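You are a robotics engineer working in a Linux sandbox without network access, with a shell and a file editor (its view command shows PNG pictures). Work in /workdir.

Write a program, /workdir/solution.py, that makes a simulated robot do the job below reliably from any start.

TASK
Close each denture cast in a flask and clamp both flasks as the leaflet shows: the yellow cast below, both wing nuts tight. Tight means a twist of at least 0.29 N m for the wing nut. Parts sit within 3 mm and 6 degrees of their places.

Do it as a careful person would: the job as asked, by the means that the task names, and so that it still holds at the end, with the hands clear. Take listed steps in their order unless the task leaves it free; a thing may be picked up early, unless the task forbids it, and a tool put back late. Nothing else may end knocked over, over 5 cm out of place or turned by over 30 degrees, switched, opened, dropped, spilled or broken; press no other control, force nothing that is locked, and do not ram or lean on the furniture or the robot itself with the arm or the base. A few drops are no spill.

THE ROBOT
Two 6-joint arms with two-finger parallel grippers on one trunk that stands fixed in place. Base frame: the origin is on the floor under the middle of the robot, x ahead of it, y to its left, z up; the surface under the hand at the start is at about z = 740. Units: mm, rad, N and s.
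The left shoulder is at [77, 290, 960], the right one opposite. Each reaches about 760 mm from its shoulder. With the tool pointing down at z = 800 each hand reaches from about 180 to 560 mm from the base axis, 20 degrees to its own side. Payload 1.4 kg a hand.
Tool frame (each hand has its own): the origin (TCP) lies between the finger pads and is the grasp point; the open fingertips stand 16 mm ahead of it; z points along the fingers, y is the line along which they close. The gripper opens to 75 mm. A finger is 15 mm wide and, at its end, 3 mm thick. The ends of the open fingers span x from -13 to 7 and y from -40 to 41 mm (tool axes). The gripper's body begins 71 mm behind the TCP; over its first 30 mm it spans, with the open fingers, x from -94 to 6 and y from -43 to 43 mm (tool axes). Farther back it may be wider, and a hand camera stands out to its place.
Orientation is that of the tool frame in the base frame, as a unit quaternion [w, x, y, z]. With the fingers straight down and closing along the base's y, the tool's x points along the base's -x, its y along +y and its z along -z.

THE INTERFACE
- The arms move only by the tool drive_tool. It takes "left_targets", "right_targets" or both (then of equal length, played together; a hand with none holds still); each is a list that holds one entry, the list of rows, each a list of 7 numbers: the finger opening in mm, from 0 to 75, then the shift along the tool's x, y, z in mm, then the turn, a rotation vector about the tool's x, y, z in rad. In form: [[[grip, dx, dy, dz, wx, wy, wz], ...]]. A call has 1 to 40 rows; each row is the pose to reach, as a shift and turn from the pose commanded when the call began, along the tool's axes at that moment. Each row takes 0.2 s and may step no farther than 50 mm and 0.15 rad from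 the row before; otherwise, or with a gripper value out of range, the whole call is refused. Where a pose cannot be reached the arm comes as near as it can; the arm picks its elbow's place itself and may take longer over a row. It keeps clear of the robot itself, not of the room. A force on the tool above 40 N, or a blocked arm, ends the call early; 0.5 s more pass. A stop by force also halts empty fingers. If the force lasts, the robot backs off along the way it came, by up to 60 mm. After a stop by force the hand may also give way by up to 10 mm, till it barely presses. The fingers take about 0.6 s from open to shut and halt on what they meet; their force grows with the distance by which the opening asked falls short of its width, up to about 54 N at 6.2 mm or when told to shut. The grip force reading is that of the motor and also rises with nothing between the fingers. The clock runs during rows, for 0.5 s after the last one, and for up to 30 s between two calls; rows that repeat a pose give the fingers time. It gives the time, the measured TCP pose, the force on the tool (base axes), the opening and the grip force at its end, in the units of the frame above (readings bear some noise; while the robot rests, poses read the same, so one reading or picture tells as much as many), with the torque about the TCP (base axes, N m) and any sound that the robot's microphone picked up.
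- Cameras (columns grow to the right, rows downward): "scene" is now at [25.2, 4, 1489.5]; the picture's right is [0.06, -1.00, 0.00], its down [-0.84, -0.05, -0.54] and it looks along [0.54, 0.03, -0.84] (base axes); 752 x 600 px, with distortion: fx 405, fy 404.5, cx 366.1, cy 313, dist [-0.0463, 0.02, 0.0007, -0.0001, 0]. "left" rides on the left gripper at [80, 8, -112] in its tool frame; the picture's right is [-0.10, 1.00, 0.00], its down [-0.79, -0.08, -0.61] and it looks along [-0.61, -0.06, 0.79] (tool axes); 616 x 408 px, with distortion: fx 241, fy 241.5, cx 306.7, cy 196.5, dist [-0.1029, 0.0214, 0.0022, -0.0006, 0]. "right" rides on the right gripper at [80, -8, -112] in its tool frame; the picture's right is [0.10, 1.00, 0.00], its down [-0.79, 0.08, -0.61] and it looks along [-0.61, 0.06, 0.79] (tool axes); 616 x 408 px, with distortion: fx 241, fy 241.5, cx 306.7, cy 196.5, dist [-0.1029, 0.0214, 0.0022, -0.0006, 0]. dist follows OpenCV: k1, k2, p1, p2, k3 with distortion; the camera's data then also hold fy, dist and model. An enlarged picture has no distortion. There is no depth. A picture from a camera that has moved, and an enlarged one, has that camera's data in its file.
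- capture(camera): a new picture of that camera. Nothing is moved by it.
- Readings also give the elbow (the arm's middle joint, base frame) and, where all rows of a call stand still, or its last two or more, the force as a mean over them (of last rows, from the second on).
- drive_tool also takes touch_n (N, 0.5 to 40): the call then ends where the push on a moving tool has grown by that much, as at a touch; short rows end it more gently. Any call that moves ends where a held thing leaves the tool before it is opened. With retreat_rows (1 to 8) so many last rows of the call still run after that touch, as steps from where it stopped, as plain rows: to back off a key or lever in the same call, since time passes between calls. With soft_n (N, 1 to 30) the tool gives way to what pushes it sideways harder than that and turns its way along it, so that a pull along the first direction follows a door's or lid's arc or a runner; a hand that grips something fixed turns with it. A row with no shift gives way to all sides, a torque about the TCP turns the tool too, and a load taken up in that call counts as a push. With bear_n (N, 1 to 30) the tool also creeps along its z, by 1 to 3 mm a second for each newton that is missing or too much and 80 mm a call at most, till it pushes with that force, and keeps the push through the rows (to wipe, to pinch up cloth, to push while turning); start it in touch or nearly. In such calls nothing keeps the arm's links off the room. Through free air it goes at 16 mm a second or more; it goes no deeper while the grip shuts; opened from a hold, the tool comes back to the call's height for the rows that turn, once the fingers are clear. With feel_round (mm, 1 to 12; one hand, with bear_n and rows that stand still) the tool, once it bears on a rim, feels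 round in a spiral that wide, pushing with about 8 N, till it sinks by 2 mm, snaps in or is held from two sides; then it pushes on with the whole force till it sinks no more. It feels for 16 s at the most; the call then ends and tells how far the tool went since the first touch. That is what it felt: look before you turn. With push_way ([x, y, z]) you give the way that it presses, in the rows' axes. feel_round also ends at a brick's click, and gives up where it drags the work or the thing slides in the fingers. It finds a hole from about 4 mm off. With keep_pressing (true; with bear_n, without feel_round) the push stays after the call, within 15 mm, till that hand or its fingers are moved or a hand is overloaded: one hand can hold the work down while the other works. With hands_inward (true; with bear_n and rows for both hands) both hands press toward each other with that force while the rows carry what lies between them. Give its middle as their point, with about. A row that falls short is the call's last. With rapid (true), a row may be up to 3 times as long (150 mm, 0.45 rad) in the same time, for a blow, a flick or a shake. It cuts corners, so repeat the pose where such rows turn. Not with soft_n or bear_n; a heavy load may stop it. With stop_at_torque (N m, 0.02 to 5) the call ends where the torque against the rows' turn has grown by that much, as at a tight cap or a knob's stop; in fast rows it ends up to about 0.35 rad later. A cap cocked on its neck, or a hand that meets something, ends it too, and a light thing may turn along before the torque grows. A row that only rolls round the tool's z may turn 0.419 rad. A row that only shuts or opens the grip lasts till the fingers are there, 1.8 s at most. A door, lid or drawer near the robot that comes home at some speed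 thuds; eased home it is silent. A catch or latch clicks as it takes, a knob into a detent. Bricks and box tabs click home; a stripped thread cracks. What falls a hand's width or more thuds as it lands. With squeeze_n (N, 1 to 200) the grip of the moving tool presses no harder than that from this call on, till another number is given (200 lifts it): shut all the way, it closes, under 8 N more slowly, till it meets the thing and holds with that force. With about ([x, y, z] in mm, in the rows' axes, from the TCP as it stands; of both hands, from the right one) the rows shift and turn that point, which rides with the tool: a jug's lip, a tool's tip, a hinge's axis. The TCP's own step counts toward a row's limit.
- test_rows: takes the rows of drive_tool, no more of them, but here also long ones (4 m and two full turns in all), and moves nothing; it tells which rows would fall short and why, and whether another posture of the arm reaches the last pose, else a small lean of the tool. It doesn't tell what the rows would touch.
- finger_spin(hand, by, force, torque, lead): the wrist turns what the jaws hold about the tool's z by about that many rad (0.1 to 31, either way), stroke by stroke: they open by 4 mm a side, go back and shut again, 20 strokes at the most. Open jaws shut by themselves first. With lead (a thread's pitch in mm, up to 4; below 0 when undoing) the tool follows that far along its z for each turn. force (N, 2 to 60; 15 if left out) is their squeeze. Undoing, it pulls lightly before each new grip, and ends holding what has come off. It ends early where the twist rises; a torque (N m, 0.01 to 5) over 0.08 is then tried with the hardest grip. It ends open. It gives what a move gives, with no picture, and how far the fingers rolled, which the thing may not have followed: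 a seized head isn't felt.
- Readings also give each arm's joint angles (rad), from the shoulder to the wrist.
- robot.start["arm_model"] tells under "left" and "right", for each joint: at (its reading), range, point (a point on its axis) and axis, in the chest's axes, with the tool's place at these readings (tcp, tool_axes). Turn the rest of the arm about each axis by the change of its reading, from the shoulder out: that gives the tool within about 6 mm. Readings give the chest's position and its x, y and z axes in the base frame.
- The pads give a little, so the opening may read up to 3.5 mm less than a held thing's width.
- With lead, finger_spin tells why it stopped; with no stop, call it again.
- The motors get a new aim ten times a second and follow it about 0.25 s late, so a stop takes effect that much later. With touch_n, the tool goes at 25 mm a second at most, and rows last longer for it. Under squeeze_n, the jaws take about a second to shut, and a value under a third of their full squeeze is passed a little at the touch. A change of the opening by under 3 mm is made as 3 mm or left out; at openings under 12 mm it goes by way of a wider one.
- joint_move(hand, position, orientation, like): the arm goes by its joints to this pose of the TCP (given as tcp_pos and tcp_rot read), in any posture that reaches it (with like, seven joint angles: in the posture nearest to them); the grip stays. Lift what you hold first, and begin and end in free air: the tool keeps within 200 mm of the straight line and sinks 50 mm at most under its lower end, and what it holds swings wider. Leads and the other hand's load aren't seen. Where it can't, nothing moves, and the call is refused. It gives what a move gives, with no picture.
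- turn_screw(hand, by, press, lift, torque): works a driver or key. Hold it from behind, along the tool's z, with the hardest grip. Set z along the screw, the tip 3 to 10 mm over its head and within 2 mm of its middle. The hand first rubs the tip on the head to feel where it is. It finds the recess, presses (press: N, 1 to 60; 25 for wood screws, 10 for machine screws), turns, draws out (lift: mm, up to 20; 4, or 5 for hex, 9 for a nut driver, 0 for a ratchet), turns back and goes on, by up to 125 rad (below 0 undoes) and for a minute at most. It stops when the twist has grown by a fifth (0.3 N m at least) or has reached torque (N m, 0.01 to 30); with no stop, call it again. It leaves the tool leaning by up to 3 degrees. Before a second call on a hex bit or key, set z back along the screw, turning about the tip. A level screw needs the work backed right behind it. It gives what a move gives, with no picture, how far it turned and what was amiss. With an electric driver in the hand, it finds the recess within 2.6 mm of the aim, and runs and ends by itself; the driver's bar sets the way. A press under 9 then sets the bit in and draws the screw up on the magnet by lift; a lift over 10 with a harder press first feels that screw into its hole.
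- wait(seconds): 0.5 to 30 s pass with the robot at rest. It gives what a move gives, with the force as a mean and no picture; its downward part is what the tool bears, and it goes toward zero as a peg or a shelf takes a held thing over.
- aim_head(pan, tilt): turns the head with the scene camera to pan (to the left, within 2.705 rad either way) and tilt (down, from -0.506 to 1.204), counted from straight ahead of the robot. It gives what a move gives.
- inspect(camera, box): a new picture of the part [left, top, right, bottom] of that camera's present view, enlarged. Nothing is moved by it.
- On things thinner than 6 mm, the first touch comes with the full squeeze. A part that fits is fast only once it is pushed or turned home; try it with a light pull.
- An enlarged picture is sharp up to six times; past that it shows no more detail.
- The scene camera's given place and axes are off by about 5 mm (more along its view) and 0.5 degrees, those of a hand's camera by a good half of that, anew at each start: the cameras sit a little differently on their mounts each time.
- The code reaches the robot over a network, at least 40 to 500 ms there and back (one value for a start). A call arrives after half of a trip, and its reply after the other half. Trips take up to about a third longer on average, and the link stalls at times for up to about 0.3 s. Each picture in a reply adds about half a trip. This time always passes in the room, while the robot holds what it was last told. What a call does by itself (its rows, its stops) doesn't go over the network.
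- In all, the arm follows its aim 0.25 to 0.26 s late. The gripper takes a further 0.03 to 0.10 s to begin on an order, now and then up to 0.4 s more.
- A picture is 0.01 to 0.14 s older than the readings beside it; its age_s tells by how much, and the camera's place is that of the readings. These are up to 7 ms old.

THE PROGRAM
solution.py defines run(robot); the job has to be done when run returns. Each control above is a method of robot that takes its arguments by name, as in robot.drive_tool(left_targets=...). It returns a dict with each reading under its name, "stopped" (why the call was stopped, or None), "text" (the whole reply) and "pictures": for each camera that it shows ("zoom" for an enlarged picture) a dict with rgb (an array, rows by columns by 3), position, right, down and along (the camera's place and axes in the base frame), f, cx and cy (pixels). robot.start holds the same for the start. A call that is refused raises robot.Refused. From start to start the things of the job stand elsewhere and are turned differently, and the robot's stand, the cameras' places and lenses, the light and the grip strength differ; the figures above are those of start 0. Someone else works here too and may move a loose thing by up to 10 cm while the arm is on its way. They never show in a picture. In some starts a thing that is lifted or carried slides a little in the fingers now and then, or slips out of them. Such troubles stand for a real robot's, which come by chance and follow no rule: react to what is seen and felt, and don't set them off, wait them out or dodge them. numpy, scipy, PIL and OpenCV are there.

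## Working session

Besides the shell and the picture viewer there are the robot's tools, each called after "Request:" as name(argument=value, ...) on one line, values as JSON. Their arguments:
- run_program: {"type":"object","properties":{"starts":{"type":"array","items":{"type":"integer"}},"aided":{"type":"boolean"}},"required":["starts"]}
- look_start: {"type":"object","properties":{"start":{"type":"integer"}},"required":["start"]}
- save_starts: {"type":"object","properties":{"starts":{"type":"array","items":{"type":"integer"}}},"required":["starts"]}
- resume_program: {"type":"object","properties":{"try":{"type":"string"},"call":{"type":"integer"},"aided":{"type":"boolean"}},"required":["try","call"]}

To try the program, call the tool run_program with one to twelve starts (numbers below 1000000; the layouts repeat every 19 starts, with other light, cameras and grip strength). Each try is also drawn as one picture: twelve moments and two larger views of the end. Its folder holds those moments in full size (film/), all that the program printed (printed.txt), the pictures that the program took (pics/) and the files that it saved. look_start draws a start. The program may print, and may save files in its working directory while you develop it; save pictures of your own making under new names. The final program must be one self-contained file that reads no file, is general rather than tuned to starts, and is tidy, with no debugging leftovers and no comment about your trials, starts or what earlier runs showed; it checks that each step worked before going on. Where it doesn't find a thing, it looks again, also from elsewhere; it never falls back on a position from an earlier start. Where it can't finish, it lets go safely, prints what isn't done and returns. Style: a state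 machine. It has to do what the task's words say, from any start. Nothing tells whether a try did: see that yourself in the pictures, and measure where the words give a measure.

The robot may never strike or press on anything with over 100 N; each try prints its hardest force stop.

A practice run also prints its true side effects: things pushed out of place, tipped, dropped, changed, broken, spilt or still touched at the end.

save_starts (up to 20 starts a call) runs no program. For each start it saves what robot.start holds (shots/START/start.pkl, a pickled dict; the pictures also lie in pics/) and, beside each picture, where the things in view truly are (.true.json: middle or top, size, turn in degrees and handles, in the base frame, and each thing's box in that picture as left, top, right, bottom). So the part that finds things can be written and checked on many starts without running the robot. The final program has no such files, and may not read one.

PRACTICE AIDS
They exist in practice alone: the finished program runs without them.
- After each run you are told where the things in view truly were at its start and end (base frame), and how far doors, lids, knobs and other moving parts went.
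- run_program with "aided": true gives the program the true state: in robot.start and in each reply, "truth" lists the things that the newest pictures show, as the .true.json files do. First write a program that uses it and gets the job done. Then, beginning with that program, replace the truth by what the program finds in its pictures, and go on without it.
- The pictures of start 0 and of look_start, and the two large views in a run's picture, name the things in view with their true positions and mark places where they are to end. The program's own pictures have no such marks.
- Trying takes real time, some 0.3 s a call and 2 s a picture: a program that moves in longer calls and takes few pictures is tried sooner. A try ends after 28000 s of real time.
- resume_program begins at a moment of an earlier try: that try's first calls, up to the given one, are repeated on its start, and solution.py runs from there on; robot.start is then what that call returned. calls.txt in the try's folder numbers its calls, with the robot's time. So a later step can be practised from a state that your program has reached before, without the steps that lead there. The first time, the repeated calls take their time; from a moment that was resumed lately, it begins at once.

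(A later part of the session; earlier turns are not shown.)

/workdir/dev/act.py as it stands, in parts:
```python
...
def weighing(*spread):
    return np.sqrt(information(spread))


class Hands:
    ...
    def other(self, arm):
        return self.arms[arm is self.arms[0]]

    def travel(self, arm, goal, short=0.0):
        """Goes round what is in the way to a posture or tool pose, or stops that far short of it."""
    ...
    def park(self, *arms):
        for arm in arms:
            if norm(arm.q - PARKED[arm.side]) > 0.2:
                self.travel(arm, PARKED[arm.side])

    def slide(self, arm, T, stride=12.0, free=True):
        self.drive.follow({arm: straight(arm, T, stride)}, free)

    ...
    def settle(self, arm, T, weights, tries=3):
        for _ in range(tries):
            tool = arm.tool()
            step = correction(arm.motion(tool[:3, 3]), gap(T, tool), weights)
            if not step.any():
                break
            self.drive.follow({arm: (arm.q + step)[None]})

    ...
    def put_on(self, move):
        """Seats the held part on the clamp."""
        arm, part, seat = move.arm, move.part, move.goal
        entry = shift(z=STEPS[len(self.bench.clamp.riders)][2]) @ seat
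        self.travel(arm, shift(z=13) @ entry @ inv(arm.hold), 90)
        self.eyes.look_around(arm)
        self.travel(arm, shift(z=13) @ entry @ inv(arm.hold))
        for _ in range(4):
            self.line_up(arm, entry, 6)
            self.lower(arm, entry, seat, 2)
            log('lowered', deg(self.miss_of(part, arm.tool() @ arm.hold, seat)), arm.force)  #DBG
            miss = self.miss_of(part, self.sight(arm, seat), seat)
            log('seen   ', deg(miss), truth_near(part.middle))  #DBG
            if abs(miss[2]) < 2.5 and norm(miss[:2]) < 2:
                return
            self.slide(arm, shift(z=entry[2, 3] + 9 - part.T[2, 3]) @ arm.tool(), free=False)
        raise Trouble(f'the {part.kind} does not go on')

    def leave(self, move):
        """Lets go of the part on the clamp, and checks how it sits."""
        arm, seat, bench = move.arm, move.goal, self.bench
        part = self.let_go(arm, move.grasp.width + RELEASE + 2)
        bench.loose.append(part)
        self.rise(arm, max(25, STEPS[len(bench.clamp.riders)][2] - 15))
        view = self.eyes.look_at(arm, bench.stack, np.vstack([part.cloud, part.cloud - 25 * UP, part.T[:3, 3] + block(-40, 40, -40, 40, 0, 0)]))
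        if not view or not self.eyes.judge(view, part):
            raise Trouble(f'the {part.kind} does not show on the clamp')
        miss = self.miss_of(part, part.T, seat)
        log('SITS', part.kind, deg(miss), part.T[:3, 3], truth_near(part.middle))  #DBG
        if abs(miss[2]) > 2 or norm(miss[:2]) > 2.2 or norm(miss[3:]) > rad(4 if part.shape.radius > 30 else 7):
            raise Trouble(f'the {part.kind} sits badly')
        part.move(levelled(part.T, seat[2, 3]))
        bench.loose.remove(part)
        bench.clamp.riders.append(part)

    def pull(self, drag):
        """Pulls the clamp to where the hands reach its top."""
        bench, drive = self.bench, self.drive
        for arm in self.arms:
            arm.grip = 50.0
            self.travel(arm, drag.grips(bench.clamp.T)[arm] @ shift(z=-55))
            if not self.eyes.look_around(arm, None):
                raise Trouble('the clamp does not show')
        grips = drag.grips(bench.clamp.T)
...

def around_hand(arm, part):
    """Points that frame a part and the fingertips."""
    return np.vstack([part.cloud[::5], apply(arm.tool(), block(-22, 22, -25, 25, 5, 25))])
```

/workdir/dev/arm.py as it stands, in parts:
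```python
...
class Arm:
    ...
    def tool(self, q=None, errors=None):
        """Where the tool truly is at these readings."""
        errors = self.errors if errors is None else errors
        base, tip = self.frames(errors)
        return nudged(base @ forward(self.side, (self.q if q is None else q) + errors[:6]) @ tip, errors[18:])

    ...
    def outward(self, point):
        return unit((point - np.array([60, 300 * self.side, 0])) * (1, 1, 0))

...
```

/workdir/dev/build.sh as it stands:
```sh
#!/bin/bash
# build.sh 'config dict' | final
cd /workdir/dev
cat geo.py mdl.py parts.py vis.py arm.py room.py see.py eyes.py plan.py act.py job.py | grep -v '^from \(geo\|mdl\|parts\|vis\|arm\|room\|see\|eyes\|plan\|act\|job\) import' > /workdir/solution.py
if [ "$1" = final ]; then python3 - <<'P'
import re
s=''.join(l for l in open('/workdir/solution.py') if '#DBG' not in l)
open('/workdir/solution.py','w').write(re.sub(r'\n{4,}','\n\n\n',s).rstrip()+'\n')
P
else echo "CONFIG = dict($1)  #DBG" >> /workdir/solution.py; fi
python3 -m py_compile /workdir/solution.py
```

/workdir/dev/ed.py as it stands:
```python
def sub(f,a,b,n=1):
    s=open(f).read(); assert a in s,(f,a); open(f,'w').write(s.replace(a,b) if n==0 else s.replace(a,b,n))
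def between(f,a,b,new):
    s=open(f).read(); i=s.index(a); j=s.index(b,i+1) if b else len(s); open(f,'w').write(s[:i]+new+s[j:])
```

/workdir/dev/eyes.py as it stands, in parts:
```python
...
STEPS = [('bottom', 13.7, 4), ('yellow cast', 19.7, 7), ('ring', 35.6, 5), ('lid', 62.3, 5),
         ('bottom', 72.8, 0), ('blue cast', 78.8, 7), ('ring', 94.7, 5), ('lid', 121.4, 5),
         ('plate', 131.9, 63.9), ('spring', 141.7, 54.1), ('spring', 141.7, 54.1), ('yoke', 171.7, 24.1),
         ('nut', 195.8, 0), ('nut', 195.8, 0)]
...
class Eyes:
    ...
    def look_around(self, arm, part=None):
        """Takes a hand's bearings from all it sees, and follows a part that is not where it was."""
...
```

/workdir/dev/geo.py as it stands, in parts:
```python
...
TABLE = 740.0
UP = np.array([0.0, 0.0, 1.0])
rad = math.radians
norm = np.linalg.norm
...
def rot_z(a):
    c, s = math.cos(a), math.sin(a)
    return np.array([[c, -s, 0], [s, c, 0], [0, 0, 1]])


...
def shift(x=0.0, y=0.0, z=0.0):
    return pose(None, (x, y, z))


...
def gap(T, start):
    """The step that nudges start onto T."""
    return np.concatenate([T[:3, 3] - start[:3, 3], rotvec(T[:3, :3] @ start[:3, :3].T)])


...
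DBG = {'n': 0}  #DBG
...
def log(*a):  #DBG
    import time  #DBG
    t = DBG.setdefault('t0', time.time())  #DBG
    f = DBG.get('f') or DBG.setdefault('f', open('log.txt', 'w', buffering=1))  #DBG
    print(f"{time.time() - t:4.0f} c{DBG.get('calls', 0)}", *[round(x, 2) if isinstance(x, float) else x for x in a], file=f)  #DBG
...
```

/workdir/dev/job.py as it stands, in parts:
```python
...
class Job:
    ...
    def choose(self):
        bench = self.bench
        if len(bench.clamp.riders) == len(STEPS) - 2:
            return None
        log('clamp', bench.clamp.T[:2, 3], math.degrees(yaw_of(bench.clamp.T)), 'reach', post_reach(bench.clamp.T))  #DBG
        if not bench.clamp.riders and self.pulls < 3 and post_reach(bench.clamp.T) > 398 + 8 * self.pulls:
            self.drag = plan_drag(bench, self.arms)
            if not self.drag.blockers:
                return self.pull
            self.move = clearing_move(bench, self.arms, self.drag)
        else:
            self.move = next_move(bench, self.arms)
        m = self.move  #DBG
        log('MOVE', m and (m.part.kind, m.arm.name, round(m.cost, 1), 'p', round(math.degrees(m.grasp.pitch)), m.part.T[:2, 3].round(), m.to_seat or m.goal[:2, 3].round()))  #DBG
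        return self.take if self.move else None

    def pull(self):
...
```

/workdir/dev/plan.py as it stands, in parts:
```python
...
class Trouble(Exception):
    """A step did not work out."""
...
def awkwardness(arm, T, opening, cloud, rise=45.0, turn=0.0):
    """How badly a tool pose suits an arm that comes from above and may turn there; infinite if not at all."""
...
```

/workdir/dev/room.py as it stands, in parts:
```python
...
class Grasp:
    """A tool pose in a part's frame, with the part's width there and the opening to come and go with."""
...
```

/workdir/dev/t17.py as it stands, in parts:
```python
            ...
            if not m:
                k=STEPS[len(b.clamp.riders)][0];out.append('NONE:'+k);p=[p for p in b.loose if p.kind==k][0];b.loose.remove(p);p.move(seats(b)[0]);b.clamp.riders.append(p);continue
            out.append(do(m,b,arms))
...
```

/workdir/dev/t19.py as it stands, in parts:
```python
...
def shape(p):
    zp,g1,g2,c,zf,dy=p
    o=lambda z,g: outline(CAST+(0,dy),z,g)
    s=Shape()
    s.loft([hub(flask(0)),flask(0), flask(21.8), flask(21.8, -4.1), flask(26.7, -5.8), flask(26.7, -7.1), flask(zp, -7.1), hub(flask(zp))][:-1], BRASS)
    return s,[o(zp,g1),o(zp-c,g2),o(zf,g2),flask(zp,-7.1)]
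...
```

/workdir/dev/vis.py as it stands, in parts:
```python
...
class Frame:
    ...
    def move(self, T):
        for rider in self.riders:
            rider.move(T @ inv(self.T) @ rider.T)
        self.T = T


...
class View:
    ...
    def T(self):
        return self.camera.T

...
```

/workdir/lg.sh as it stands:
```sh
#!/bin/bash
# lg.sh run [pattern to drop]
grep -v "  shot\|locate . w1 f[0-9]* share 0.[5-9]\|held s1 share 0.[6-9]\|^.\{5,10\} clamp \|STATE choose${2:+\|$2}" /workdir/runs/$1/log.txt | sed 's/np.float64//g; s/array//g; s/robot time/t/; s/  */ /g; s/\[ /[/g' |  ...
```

```bash
cd /workdir/dev; python3 - <<'E'
from ed import *
open('plan.py','a').write('''

class Rake:
    """Fingertips set down behind a part that lies too far to be taken draw it nearer."""

    def __init__(self, arm, part, way, pitch, length):
        self.arm, self.part, self.way, self.pitch, self.length = arm, part, way, pitch, length
        self.opening = 60.0 if part.shape.radius > 70 else 25.0

    def start(self):
        """The tool's pose behind the part."""
        middle = self.part.middle
        beyond = ((self.part.cloud - middle) @ self.way).max() + 8 + 9 * math.tan(self.pitch)
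        spot = (middle + beyond * self.way) * (1, 1, 0) + (TABLE + 3) * UP
        return Grasp(spot, math.atan2(self.way[1], self.way[0]), self.pitch, 0, 0).T

    def cost(self, cloud):
        lane = np.linspace(0, self.length + 20, 4)[:, None] * self.way
        swept = cKDTree(np.vstack([self.part.cloud[:, :2] - step[:2] for step in lane]))
        if swept.query(cloud[cloud[:, 2] < TABLE + 30, :2])[0].min(initial=99) < 15:
            return np.inf
        return self.length / 100 + self.pitch + max(awkwardness(self.arm, shift(*-step) @ self.start(), self.opening, cloud)
                                                    for step in lane)


def plan_rake(bench, arms, part):
    cloud, rakes = bench.cloud(part), []
    for arm in arms:
        out = arm.outward(part.middle)
        ways = [rot_z(turn) @ out for turn in (0, -0.35, 0.35)]
        if part.shape.radius > 70:
            ways.append(part.T[:3, 1] * np.sign(part.T[:3, 1] @ out))
        for way in ways:
            surplus = norm(part.middle[:2] - (60, 300 * arm.side)) - 450
            for pitch, length in itertools.product(np.radians([30, 38, 45, 52]), (surplus, surplus / 2)):
                if way @ out > 0.7 and 20 < length < 300:
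                    rake = Rake(arm, part, way, pitch, length)
                    askew = abs(way @ part.T[:3, 0]) * (part.shape.radius > 70)
                    rakes.append((rake.cost(cloud) + 3 * askew + 4 * (length < surplus), rake))
    cost, rake = min(rakes, key=lambda item: item[0], default=(np.inf, None))
    return rake if cost < np.inf else None
''')
sub('act.py','''    def pull(self, drag):''','''    def rake(self, rake):
        """Draws a part nearer."""
        arm, part = rake.arm, rake.part
        self.park(self.other(arm))
        arm.grip, planned = rake.opening, part.T
        self.travel(arm, shift(z=45) @ rake.start())
        self.eyes.look_around(arm, part)
        if part not in self.bench.loose or norm(gap(part.T, planned) * (1, 1, 1, 60, 60, 60)) > 20:
            raise Trouble(f'the {part.kind} has been moved')
        self.slide(arm, shift(z=20) @ rake.start())
        self.settle(arm, shift(z=20) @ rake.start(), weighing(3, 3, 5, 4, 4, 4))
        self.slide(arm, rake.start(), 8)
        self.settle(arm, rake.start(), weighing(3, 3, 1.5, 4, 4, 4))
        self.slide(arm, shift(*-(rake.length + 8) * rake.way) @ rake.start(), free=False)
        self.slide(arm, shift(*10 * rake.way + 45 * UP) @ arm.tool(), free=False)
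        part.move(shift(*-rake.length * rake.way) @ part.T)

    def pull(self, drag):''')
sub('act.py',"""        if abs(miss[2]) > 2 or norm(miss[:2]) > 2.2 or norm(miss[3:]) > rad(4 if part.shape.radius > 30 else 7):""",
"""        if not near_seat(part, miss):""")
sub('act.py',"if abs(miss[2]) < 2.5 and norm(miss[:2]) < 2:","if near_seat(part, miss * (1, 1, 1, 0.7, 0.7, 1)):")
sub('act.py','''def around_hand(''','''def near_seat(part, miss):
    if part.kind == 'spring':
        return norm(miss[:2]) < 5 and abs(miss[2]) < 7
    return norm(miss[:2]) < 2.6 and abs(miss[2]) < 2.6 and norm(miss[3:]) < rad(4)


def around_hand(''')
sub('job.py',"""        return self.take if self.move else None
""","""        if not self.move:
            kind = STEPS[len(bench.clamp.riders)][0]
            self.move = next((plan_rake(bench, self.arms, part) for part in bench.loose if part.kind == kind), None)
            log('RAKE', self.move and (self.move.way, self.move.pitch, self.move.length))  #DBG
            return self.rake if self.move else None
        return self.take

    def rake(self):
        self.hands.rake(self.move)
        return self.survey
""")
sub('job.py',"len(STEPS) - 2:","len(STEPS):")
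sub('t17.py',"""                k=STEPS[len(b.clamp.riders)][0];out""","""                k=STEPS[len(b.clamp.riders)][0];p=[p for p in b.loose if p.kind==k][0];r=plan_rake(b,arms,p)
                if r: out.append(f'RAKE{r.arm.name[0]} p{math.degrees(r.pitch):.0f} l{r.length:.0f} a{r.way@p.T[:3,0]:.2f}');p.move(shift(*-r.length*r.way)@p.T);continue
                k=STEPS[len(b.clamp.riders)][0];out""")
E
(OMP_NUM_THREADS=1 python3 t17.py 1 5 7 10 > o1.txt 2>&1 &) ; OMP_NUM_THREADS=1 timeout 550 python3 t17.py 11 14 15; cat o1.txt
```

```text
11 59s pla~L2.4p0 | 345,0,-90 r367 | bot~L3.8p0 botL1.5p-10 yelR2.7p0 rinL1.5p0 lidR0.2p0 bot~L3.2p0 botL0.7p0 bluR2.7p0 rinL0.9p0 lidR0.4p0 plaL3.8p10 sprR3.3p-20 spr~L5.6p38 sprL1.7p0 RAKEr p30 l119 a0.00 yokR0.9p10 nut~L3.9p-20 nutL0.1p0 nut~R5.1p38 nutR0.2p0
14 60s bot~L2.0p0 pla~R2.3p0 bot~L2.4p0 | 345,0,-90 r367 | botL2.3p-10 yel~R5.2p0 yelR3.0p0 rin~L3.7p0 rinL1.4p0 lidR0.4p0 bot~L3.1p0 botL0.8p0 blu~R5.3p0 bluR3.0p0 rinR1.2p20 lidR0.4p0 plaR3.7p10 sprR2.3p20 spr~R5.6p38 sprR1.7p0 RAKEr p38 l159 a0.00 yokR0.9p10 nut~R4.0p38 nutR0.0p0 nut~L5.6p50 nutL0.2p0
15 56s rin~L2.0p0 pla~R2.2p0 bot~L2.2p0 | 345,0,-90 r367 | botL1.6p-10 yelR2.8p0 rin~L3.7p0 rinL1.4p0 lidR0.2p0 botL1.3p0 bluR4.0p-10 rin~L4.7p38 rinL1.0p0 lidR0.2p0 plaR3.6p10 sprL1.9p10 spr~R5.7p38 sprR1.7p0 RAKEr p45 l167 a-0.00 yokR1.0p10 nutL0.8p0 nut~L5.1p38 nutR0.0p0
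1 58s pla~R2.2p0 | 345,0,-90 r367 | botL1.6p-10 yel~R5.2p0 yelR3.0p0 rinL1.5p0 lidR0.8p10 bot~L4.2p30 botL0.8p0 bluR4.5p20 rinL0.8p0 lid~R2.7p0 lidR0.4p0 plaR3.6p10 sprL2.3p20 sprL3.3p-20 RAKEr p30 l109 a0.00 yokR1.0p10 nutL0.1p0 nut~R4.7p38 nutR0.0p0
5 75s pla~L2.4p0 spr~L2.2p0 nut~L4.5p30 | 345,0,90 r367 | botL1.4p0 yelR2.6p0 rinL1.2p0[pX414] lidR0.4p0 bot~L2.7p0 botL0.5p0 blu~R4.9p0 bluR2.6p0 rin~L4.7p38 rinL0.9p0 lid~R2.7p0 lidR0.4p0 plaL3.7p10 sprL1.7p0 spr~L8.7p55 sprR1.7p0 RAKEr p38 l141 a0.00 yokR0.9p10 nutL0.1p0 nut~R3.7p30 nutR0.0p0
```

```bash
cd /workdir/dev; sleep 20; cat o1.txt | tail -2 | cut -c1-400; ./build.sh "cap=900, resume='/workdir/runs/019_start7/ck449_choose.pkl', until=lambda j,s: len(j.bench.clamp.riders)>=12 and s=='leave'"
```

```text
5 75s pla~L2.4p0 spr~L2.2p0 nut~L4.5p30 | 345,0,90 r367 | botL1.4p0 yelR2.6p0 rinL1.2p0[pX414] lidR0.4p0 bot~L2.7p0 botL0.5p0 blu~R4.9p0 bluR2.6p0 rin~L4.7p38 rinL0.9p0 lid~R2.7p0 lidR0.4p0 plaL3.7p10 sprL1.7p0 spr~L8.7p55 sprR1.7p0 RAKEr p38 l141 a0.00 yokR0.9p10 nutL0.1p0 nut~R3.7p30 nutR0.0p0
7 54s pla~R2.4p0 | 355,0,-90 r375 | botL1.6p-10 yelR2.9p0 rinL1.6p0 lidR0.2p0 botL1.8p-10 bluR2.9p0 rinL1.5p10 lidR0.2p0 plaR3.6p10 sprL1.7p0 sprL2.4p20 RAKEr p30 l115 a0.00 yokR1.0p10 nut~L5.7p50 nutL0.2p0 nut~L8.8p55 nutR0.2p0
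```

Request:
resume_program(try="019_start7", call=449, aided=true)

```text
start 7: the program ran to its end; ended at 1119 s after 88 calls; force stops 0; side effects: none; picture: runs/020_start7/film.png
truly, at the start (base frame, mm): flask clamp middle [512.0, -34.0, 838.0], turned -70.0 degrees; flask bottom middle [354.0, 243.0, 753.0], turned -10.0 degrees; yellow denture cast middle [394.0, -383.0, 753.0], turned 165.0 degrees; flask ring middle [461.0, 411.0, 756.0], turned -180.0 degrees; flask lid middle [398.0, -230.0, 745.0], turned -90.0 degrees; flask bottom middle [540.0, 135.0, 753.0], turned 172.0 degrees; blue denture cast middle [534.0, -384.0, 753.0], turned 177.0 degrees; flask ring middle [551.0, 284.0, 756.0], turned 96.0 degrees; flask lid middle [499.0, -250.0, 745.0], turned -90.0 degrees; pressure plate middle [374.0, -83.0, 745.0], turned -91.0 degrees; red yoke middle [627.0, -312.0, 746.0], turned 100.0 degrees; green spring middle [555.0, 412.0, 755.0], turned 171.0 degrees; green spring middle [407.0, 137.0, 755.0], turned -74.0 degrees; wing nut middle [736.0, 247.0, 751.0], turned 52.0 degrees; wing nut middle [710.0, 88.0, 751.0], turned 92.0 degrees
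truly, at the end (base frame, mm): flask clamp middle [374.0, 11.0, 838.0], turned -87.0 degrees; flask bottom middle [372.0, 10.0, 767.0], turned -87.0 degrees; flask ring middle [372.0, 11.0, 792.0], turned -87.0 degrees; flask lid middle [373.0, 11.0, 866.0], turned -87.0 degrees; flask bottom middle [373.0, 11.0, 826.0], turned -87.0 degrees; flask ring middle [373.0, 11.0, 851.0], turned -87.0 degrees; flask lid middle [372.0, 11.0, 807.0], turned -87.0 degrees; pressure plate middle [374.0, 12.0, 877.0], turned 93.0 degrees; red yoke middle [374.0, 11.0, 918.0], turned -87.0 degrees; green spring middle [371.0, 80.0, 897.0], turned 132.0 degrees; green spring middle [377.0, -57.0, 897.0], turned 116.0 degrees; wing nut middle [736.0, 247.0, 751.0], turned 52.0 degrees; wing nut middle [490.0, 153.0, 751.0], turned 62.0 degrees; leaflet middle [864.0, -18.0, 873.0], turned -92.0 degrees
```

```bash
cd /workdir; ./lg.sh 020_start7 '  f . n1 '
```

```text
 0 c449 MOVE None
 1 c449 RAKE (([1.0, 0.2, 0.0]), (0.5235987755982988), (112.60664419398233))
 1 c449 STATE rake t None
 6 c450 f r n20 [-2.5 12.3 -58.4 17.6 -5.4 4.8] mm [7.4 -2.8 10.8] None [0.8 0.0 -0.4]
 9 c452 f r n7 [2.0 -16.6 7.0 -18.5 -3.5 -1.4] mm [5.3 0.5 9.0] None [-1.8 0.3 0.1]
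 14 c456 f r n6 [2.1 -14.1 4.5 9.5 1.1 -1.7] mm [-0.6 1.5 6.0] None [-2.1 0.0 0.2]
 19 c459 f r n14 [3.0 1.9 2.8 -29.3 1.4 4.7] mm [5.4 1.1 0.7] None [-1.4 0.0 0.3]
 21 c460 f r n7 [0.0 7.1 -4.5 1.8 -6.4 -3.6] mm [-0.0 -0.9 -2.3] None [2.9 0.2 -0.4]
 21 c460 STATE survey t 963.2
 25 c461 f r n16 [5.0 -5.9 4.3 -3.8 -7.2 0.0] mm [0.1 0.4 0.5] None [-0.7 1.8 -1.4]
 29 c464 survey missing []
 29 c464 MOVE ('yoke', 'right', (1.6), 'p', 20, ([520.0, -325.0]), True)
 29 c464 STATE take t 968.1
 33 c465 f r n16 [-1.1 5.4 -8.2 -3.0 1.1 10.9] mm [2.0 -0.5 -0.4] None [1.3 -0.6 0.9]
 36 c467 f r n9 [2.1 -3.4 4.8 -7.5 -0.4 -6.2] mm [1.1 0.9 0.5] None [-1.4 0.1 -0.8]
 39 c469 f r n6 [-0.8 1.0 -0.1 -5.8 1.7 1.4] mm [1.2 -0.1 -0.4] None [-2.7 0.3 0.3]
 39 c469 at grasp [-0.2 1.1 0.5 -0.3 0.0 0.0]
 40 c470 gripped yoke 25.8 of 26 force 51.1
 44 c471 f r n6 [0.3 14.9 5.0 2.4 -0.1 -1.6] mm [-4.8 0.3 -8.0] yoke [-0.5 -0.2 -4.5]
 45 c472 STATE put_on t 986.6
 57 c474 f r n24 [0.6 4.5 23.4 -8.3 -2.3 -2.4] mm [-2.5 -1.6 -7.7] yoke [2.6 -0.2 -4.3]
 65 c476 f r n17 [-1.0 -7.3 8.5 2.5 0.5 -4.8] mm [-1.8 -1.9 0.8] yoke [-4.5 -3.4 -5.4]
 67 c477 line up [1.9 2.8 -7.8 1.3 -1.6 0.3] step [0.0 27.3 -14.4 0.0 5.5 5.0]
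 71 c479 line up [0.0 -0.2 -0.8 0.9 -1.4 -0.3] step [0.0 0.0 0.0 0.0 0.0 0.0]
 79 c480 lowered [0.5 -0.7 -1.8 0.9 -1.5 0.3] [4.0 2.0 -0.2]
 82 c481 seen [0.3 -0.3 -1.7 0.8 -1.6 0.3] ('TRUE', 'red yoke', [374.0, 11.0, 919.0], -87.0, 2, [912.0, 927.0])
 82 c481 STATE leave t 1008.5
 93 c484 f r n5 [-0.3 1.1 0.3 7.3 0.4 3.6] mm [-1.2 -1.3 -0.6] None [0.7 0.6 0.4]
 94 c485 judge s1.2 share 0.81 seen 113 [-0.3 -0.1 -1.5 0.7 -0.2 0.0]
 94 c485 SITS yoke [0.6 -0.2 -0.2 0.1 -1.4 0.3] [367.7 17.2 911.9] ('TRUE', 'red yoke', [374.0, 11.0, 918.0], -87.0, 0, [912.0, 924.0])
 95 c485 MOVE ('nut', 'left', (9.0), 'p', 55, ([705.0, 95.0]), ([480.0, 160.0]))
 95 c485 STATE take t 1014.1
 101 c487 f r n28 [-6.5 -13.1 8.7 -1.1 5.1 4.9] mm [-2.1 1.6 1.0] None [-1.1 2.0 -0.9]
 107 c488 f l n22 [-6.2 1.3 2.8 1.3 -0.6 0.7] mm [-2.2 -3.8 -2.2] None [-0.5 -0.3 0.1]
 111 c490 f l n9 [2.8 -8.6 2.3 -4.7 -2.0 -1.6] mm [2.2 0.9 5.5] None [0.7 -0.7 0.1]
 115 c493 f l n6 [1.6 0.9 5.5 1.0 2.1 -6.1] mm [-1.1 2.3 -2.9] None [-0.5 -0.1 0.4]
 116 c494 at grasp [1.1 0.2 0.7 0.4 0.3 0.1]
 118 c495 gripped nut 46.5 of 47.4 force 51.4
 121 c496 f l n6 [0.1 19.7 -17.3 3.5 -3.2 -1.5] mm [-0.1 -0.3 -6.7] nut [4.8 -2.1 -1.0]
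 122 c497 STATE set_down t 1046.5
 129 c498 f l n19 [1.2 -1.4 5.0 18.7 5.3 0.7] mm [-4.4 2.6 -4.0] nut [-0.4 -0.1 -0.1]
 137 c502 f l n7 [2.5 -0.8 -5.0 -10.4 -1.6 1.2] mm [4.1 -0.3 3.4] nut [0.6 -0.3 0.7]
 141 c505 f l n7 [4.2 5.0 -3.6 -3.0 -4.9 0.5] mm [1.4 0.7 -0.5] None [1.0 0.5 0.0]
 143 c506 MOVE ('nut', 'left', (0.9), 'p', 0, ([485.0, 159.0]), True)
 143 c506 STATE take t 1064.3
 150 c508 f l n29 [2.3 7.6 -6.3 4.6 1.0 -2.1] mm [0.1 1.3 -1.9] None [-1.1 -0.3 0.3]
 154 c510 f l n7 [3.4 9.0 -13.5 5.7 -2.8 2.6] mm [1.9 0.7 -0.7] None [-1.3 -0.4 0.4]
 155 c511 locate l w1 f885 share 0.38 seen 83 [0.0 -0.2 -0.1 -0.0 -0.0 0.0]
 155 c511 locate l w3 f885 share 0.31 seen 80 [-2.4 -4.3 -0.9 -0.0 0.0 0.0]
 155 c511 locate l w9 f885 share 0.31 seen 80 [-2.2 -4.2 -0.7 -0.1 0.1 0.1]
 156 c512 TROUBLE Trouble('the nut is not where it was')
 156 c512 STATE recover t 1077.8
 157 c512 MOVE ('nut', 'left', (0.9), 'p', 0, ([485.0, 159.0]), True)
 157 c512 STATE take t 1077.8
 159 c513 f l n4 [3.2 5.9 5.0 -7.5 1.5 -3.3] mm [-0.0 1.8 -3.9] None [1.0 -0.3 -1.2]
 162 c515 f l n7 [2.2 0.7 2.5 -2.8 -3.3 1.2] mm [-0.0 0.5 -0.8] None [0.3 -0.5 0.3]
 163 c516 locate l w1 f902 share 0.38 seen 85 [-0.1 0.1 -0.1 -0.0 -0.0 0.0]
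 163 c516 locate l w3 f902 share 0.31 seen 87 [-2.6 -4.1 -1.0 0.0 -0.0 0.0]
 163 c516 locate l w9 f902 share 0.32 seen 87 [-2.3 -3.7 -1.8 -0.1 -0.0 0.1]
 164 c517 TROUBLE Trouble('the nut is not where it was')
 164 c517 STATE recover t 1085.6
 165 c517 MOVE ('nut', 'left', (1.0), 'p', 0, ([485.0, 159.0]), True)
 165 c517 STATE take t 1085.6
 167 c518 f l n4 [2.8 4.9 -2.4 -2.6 2.0 1.5] mm [1.2 1.3 -1.7] None [2.3 -1.2 0.1]
 171 c520 f l n7 [2.0 -1.4 6.6 -5.3 -3.4 -5.9] mm [-0.7 0.6 -0.8] None [-1.0 0.2 -0.6]
 171 c521 locate l w1 f911 share 0.37 seen 88 [0.0 -0.2 -0.0 -0.0 -0.0 0.0]
 172 c521 locate l w3 f911 share 0.33 seen 87 [-2.4 -4.1 -1.0 -0.0 -0.0 0.0]
 172 c521 locate l w9 f911 share 0.34 seen 87 [-2.2 -4.0 -1.2 -0.1 0.0 0.1]
 173 c522 TROUBLE Trouble('the nut is not where it was')
 173 c522 STATE recover t 1093.8
 173 c522 MOVE ('nut', 'left', (1.0), 'p', 0, ([485.0, 159.0]), True)
 173 c522 STATE take t 1093.8
 176 c523 f l n4 [1.8 6.4 -11.5 7.2 1.7 -0.5] mm [1.1 0.9 -0.1] None [0.8 -0.5 -0.1]
 179 c525 f l n7 [2.3 -5.0 5.1 2.9 -0.4 0.4] mm [-1.1 1.3 1.1] None [-1.1 0.4 0.5]
 180 c526 locate l w1 f894 share 0.35 seen 87 [0.0 -0.3 -0.1 -0.0 -0.0 0.0]
 180 c526 locate l w3 f894 share 0.31 seen 87 [-2.6 -4.3 -1.0 -0.0 -0.0 0.0]
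 180 c526 locate l w9 f894 share 0.33 seen 87 [-2.4 -4.1 -1.4 -0.1 -0.1 0.1]
 181 c527 TROUBLE Trouble('the nut is not where it was')
 181 c527 STATE recover t 1101.8
 182 c527 MOVE ('nut', 'left', (1.0), 'p', 0, ([485.0, 159.0]), True)
 182 c527 STATE take t 1101.8
 184 c528 f l n4 [1.6 -3.6 10.7 -4.8 1.6 0.8] mm [-1.2 1.3 -1.1] None [0.6 -0.3 0.7]
 187 c530 f l n7 [1.0 0.1 -3.4 1.0 -1.9 0.3] mm [0.9 -0.1 0.8] None [0.8 -0.4 0.7]
 188 c531 locate l w1 f894 share 0.37 seen 84 [-0.3 0.5 -0.0 -0.0 -0.0 0.0]
 188 c531 locate l w3 f894 share 0.33 seen 87 [-2.8 -3.5 -0.9 0.0 -0.0 0.0]
 188 c531 locate l w9 f894 share 0.34 seen 87 [-2.6 -3.3 -1.5 -0.0 -0.0 0.1]
 189 c532 TROUBLE Trouble('the nut is not where it was')
 189 c532 STATE recover t 1109.6
 190 c532 MOVE ('nut', 'left', (1.0), 'p', 0, ([485.0, 159.0]), True)
 190 c532 STATE take t 1109.6
 192 c533 f l n4 [1.3 2.2 0.1 -5.7 1.8 -3.9] mm [1.1 0.7 -1.2] None [3.7 -0.5 0.1]
 196 c535 f l n7 [2.1 -5.5 9.8 -6.5 -1.9 2.1] mm [-0.4 0.7 0.2] None [-1.8 -0.1 -0.5]
 197 c536 locate l w1 f902 share 0.38 seen 85 [0.5 -0.5 -0.1 -0.0 -0.0 0.0]
 197 c536 locate l w3 f902 share 0.34 seen 87 [-2.0 -4.5 -1.0 -0.0 0.0 0.0]
 197 c536 locate l w9 f902 share 0.35 seen 87 [-1.9 -4.3 -1.2 -0.1 -0.0 0.1]
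 198 c537 TROUBLE Trouble('the nut is not where it was')
```

```bash
cd /workdir; ls; ls dev; wc -l dev/*.py; cat dev/build.sh; cat lg.sh; ls runs
```

```text
__pycache__
dev
lg.sh
m1.png
m2.png
pics
runs
shots
solution.py
start0
tab.py
K.pkl
P.json
R.pkl
act.py
arm.py
both.sh
build.sh
cache.pkl
cache.py
dbg.py
e1.py
e2.py
e3.py
e4.py
e5.py
e6.py
e7.py
e8.py
ed.py
eyes.py
ffit.py
fit2.py
fitgeo.py
geo.py
job.py
kerr.py
kerr2.py
kin0.py
kin1.py
lay.py
mdl.py
mk.sh
mont.py
o1.txt
o2.txt
par.py
parts.py
plan.py
plot.py
room.py
see.py
show.py
t1.py
t10.py
t11.py
t12.py
t13.py
t14.py
t15.py
t16.py
t17.py
t18.py
t19.py
t2.py
t20.py
t21.py
t22.py
t23.py
t3.py
t4.py
t5.py
t6.py
t7.py
t8.py
t9.py
v.py
vis.py
   271 dev/act.py
   278 dev/arm.py
    10 dev/cache.py
    25 dev/dbg.py
    36 dev/e1.py
    26 dev/e2.py
    28 dev/e3.py
    32 dev/e4.py
    34 dev/e5.py
    19 dev/e6.py
    22 dev/e7.py
    11 dev/e8.py
     4 dev/ed.py
   213 dev/eyes.py
    42 dev/ffit.py
    46 dev/fit2.py
    51 dev/fitgeo.py
   104 dev/geo.py
   143 dev/job.py
    35 dev/kerr.py
    34 dev/kerr2.py
    24 dev/kin0.py
    59 dev/kin1.py
    12 dev/lay.py
   147 dev/mdl.py
     9 dev/mont.py
    69 dev/par.py
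   100 dev/parts.py
   300 dev/plan.py
    16 dev/plot.py
   138 dev/room.py
   166 dev/see.py
     7 dev/show.py
    21 dev/t1.py
     9 dev/t10.py
    16 dev/t11.py
    10 dev/t12.py
    24 dev/t13.py
    13 dev/t14.py
    19 dev/t15.py
    14 dev/t16.py
    47 dev/t17.py
    16 dev/t18.py
    26 dev/t19.py
    12 dev/t2.py
    12 dev/t20.py
    18 dev/t21.py
     8 dev/t22.py
    56 dev/t23.py
    16 dev/t3.py
    16 dev/t4.py
     8 dev/t5.py
    29 dev/t6.py
    15 dev/t7.py
    20 dev/t8.py
     5 dev/t9.py
    16 dev/v.py
   299 dev/vis.py
  3256 total
#!/bin/bash
# build.sh 'config dict' | final
cd /workdir/dev
cat geo.py mdl.py parts.py vis.py arm.py room.py see.py eyes.py plan.py act.py job.py | grep -v '^from \(geo\|mdl\|parts\|vis\|arm\|room\|see\|eyes\|plan\|act\|job\) import' > /workdir/solution.py
if [ "$1" = final ]; then python3 - <<'P'
import re
s=''.join(l for l in open('/workdir/solution.py') if '#DBG' not in l)
open('/workdir/solution.py','w').write(re.sub(r'\n{4,}','\n\n\n',s).rstrip()+'\n')
P
else echo "CONFIG = dict($1)  #DBG" >> /workdir/solution.py; fi
python3 -m py_compile /workdir/solution.py
#!/bin/bash
# lg.sh run [pattern to drop]
grep -v "  shot\|locate . w1 f[0-9]* share 0.[5-9]\|held s1 share 0.[6-9]\|^.\{5,10\} clamp \|STATE choose${2:+\|$2}" /workdir/runs/$1/log.txt | sed 's/np.float64//g; s/array//g; s/robot time/t/; s/  */ /g; s/\[ /[/g' | cut -c1-190; tail -n 8 /workdir/runs/$1/printed.txt
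002_start1
003_start7
004_start7
005_start7
006_start7
007_start7
007_start8
008_start8
009_start1
009_start4
009_start9
010_start1
010_start8
011_start1
011_start8
012_start1
012_start8
013_start19
013_start20
013_start21
013_start22
013_start23
013_start24
013_start25
013_start26
013_start27
013_start28
014_start29
014_start30
014_start31
014_start32
014_start33
014_start34
014_start35
014_start36
014_start37
015_start7
016_start7
017_start7
018_start7
019_start7
020_start7
```

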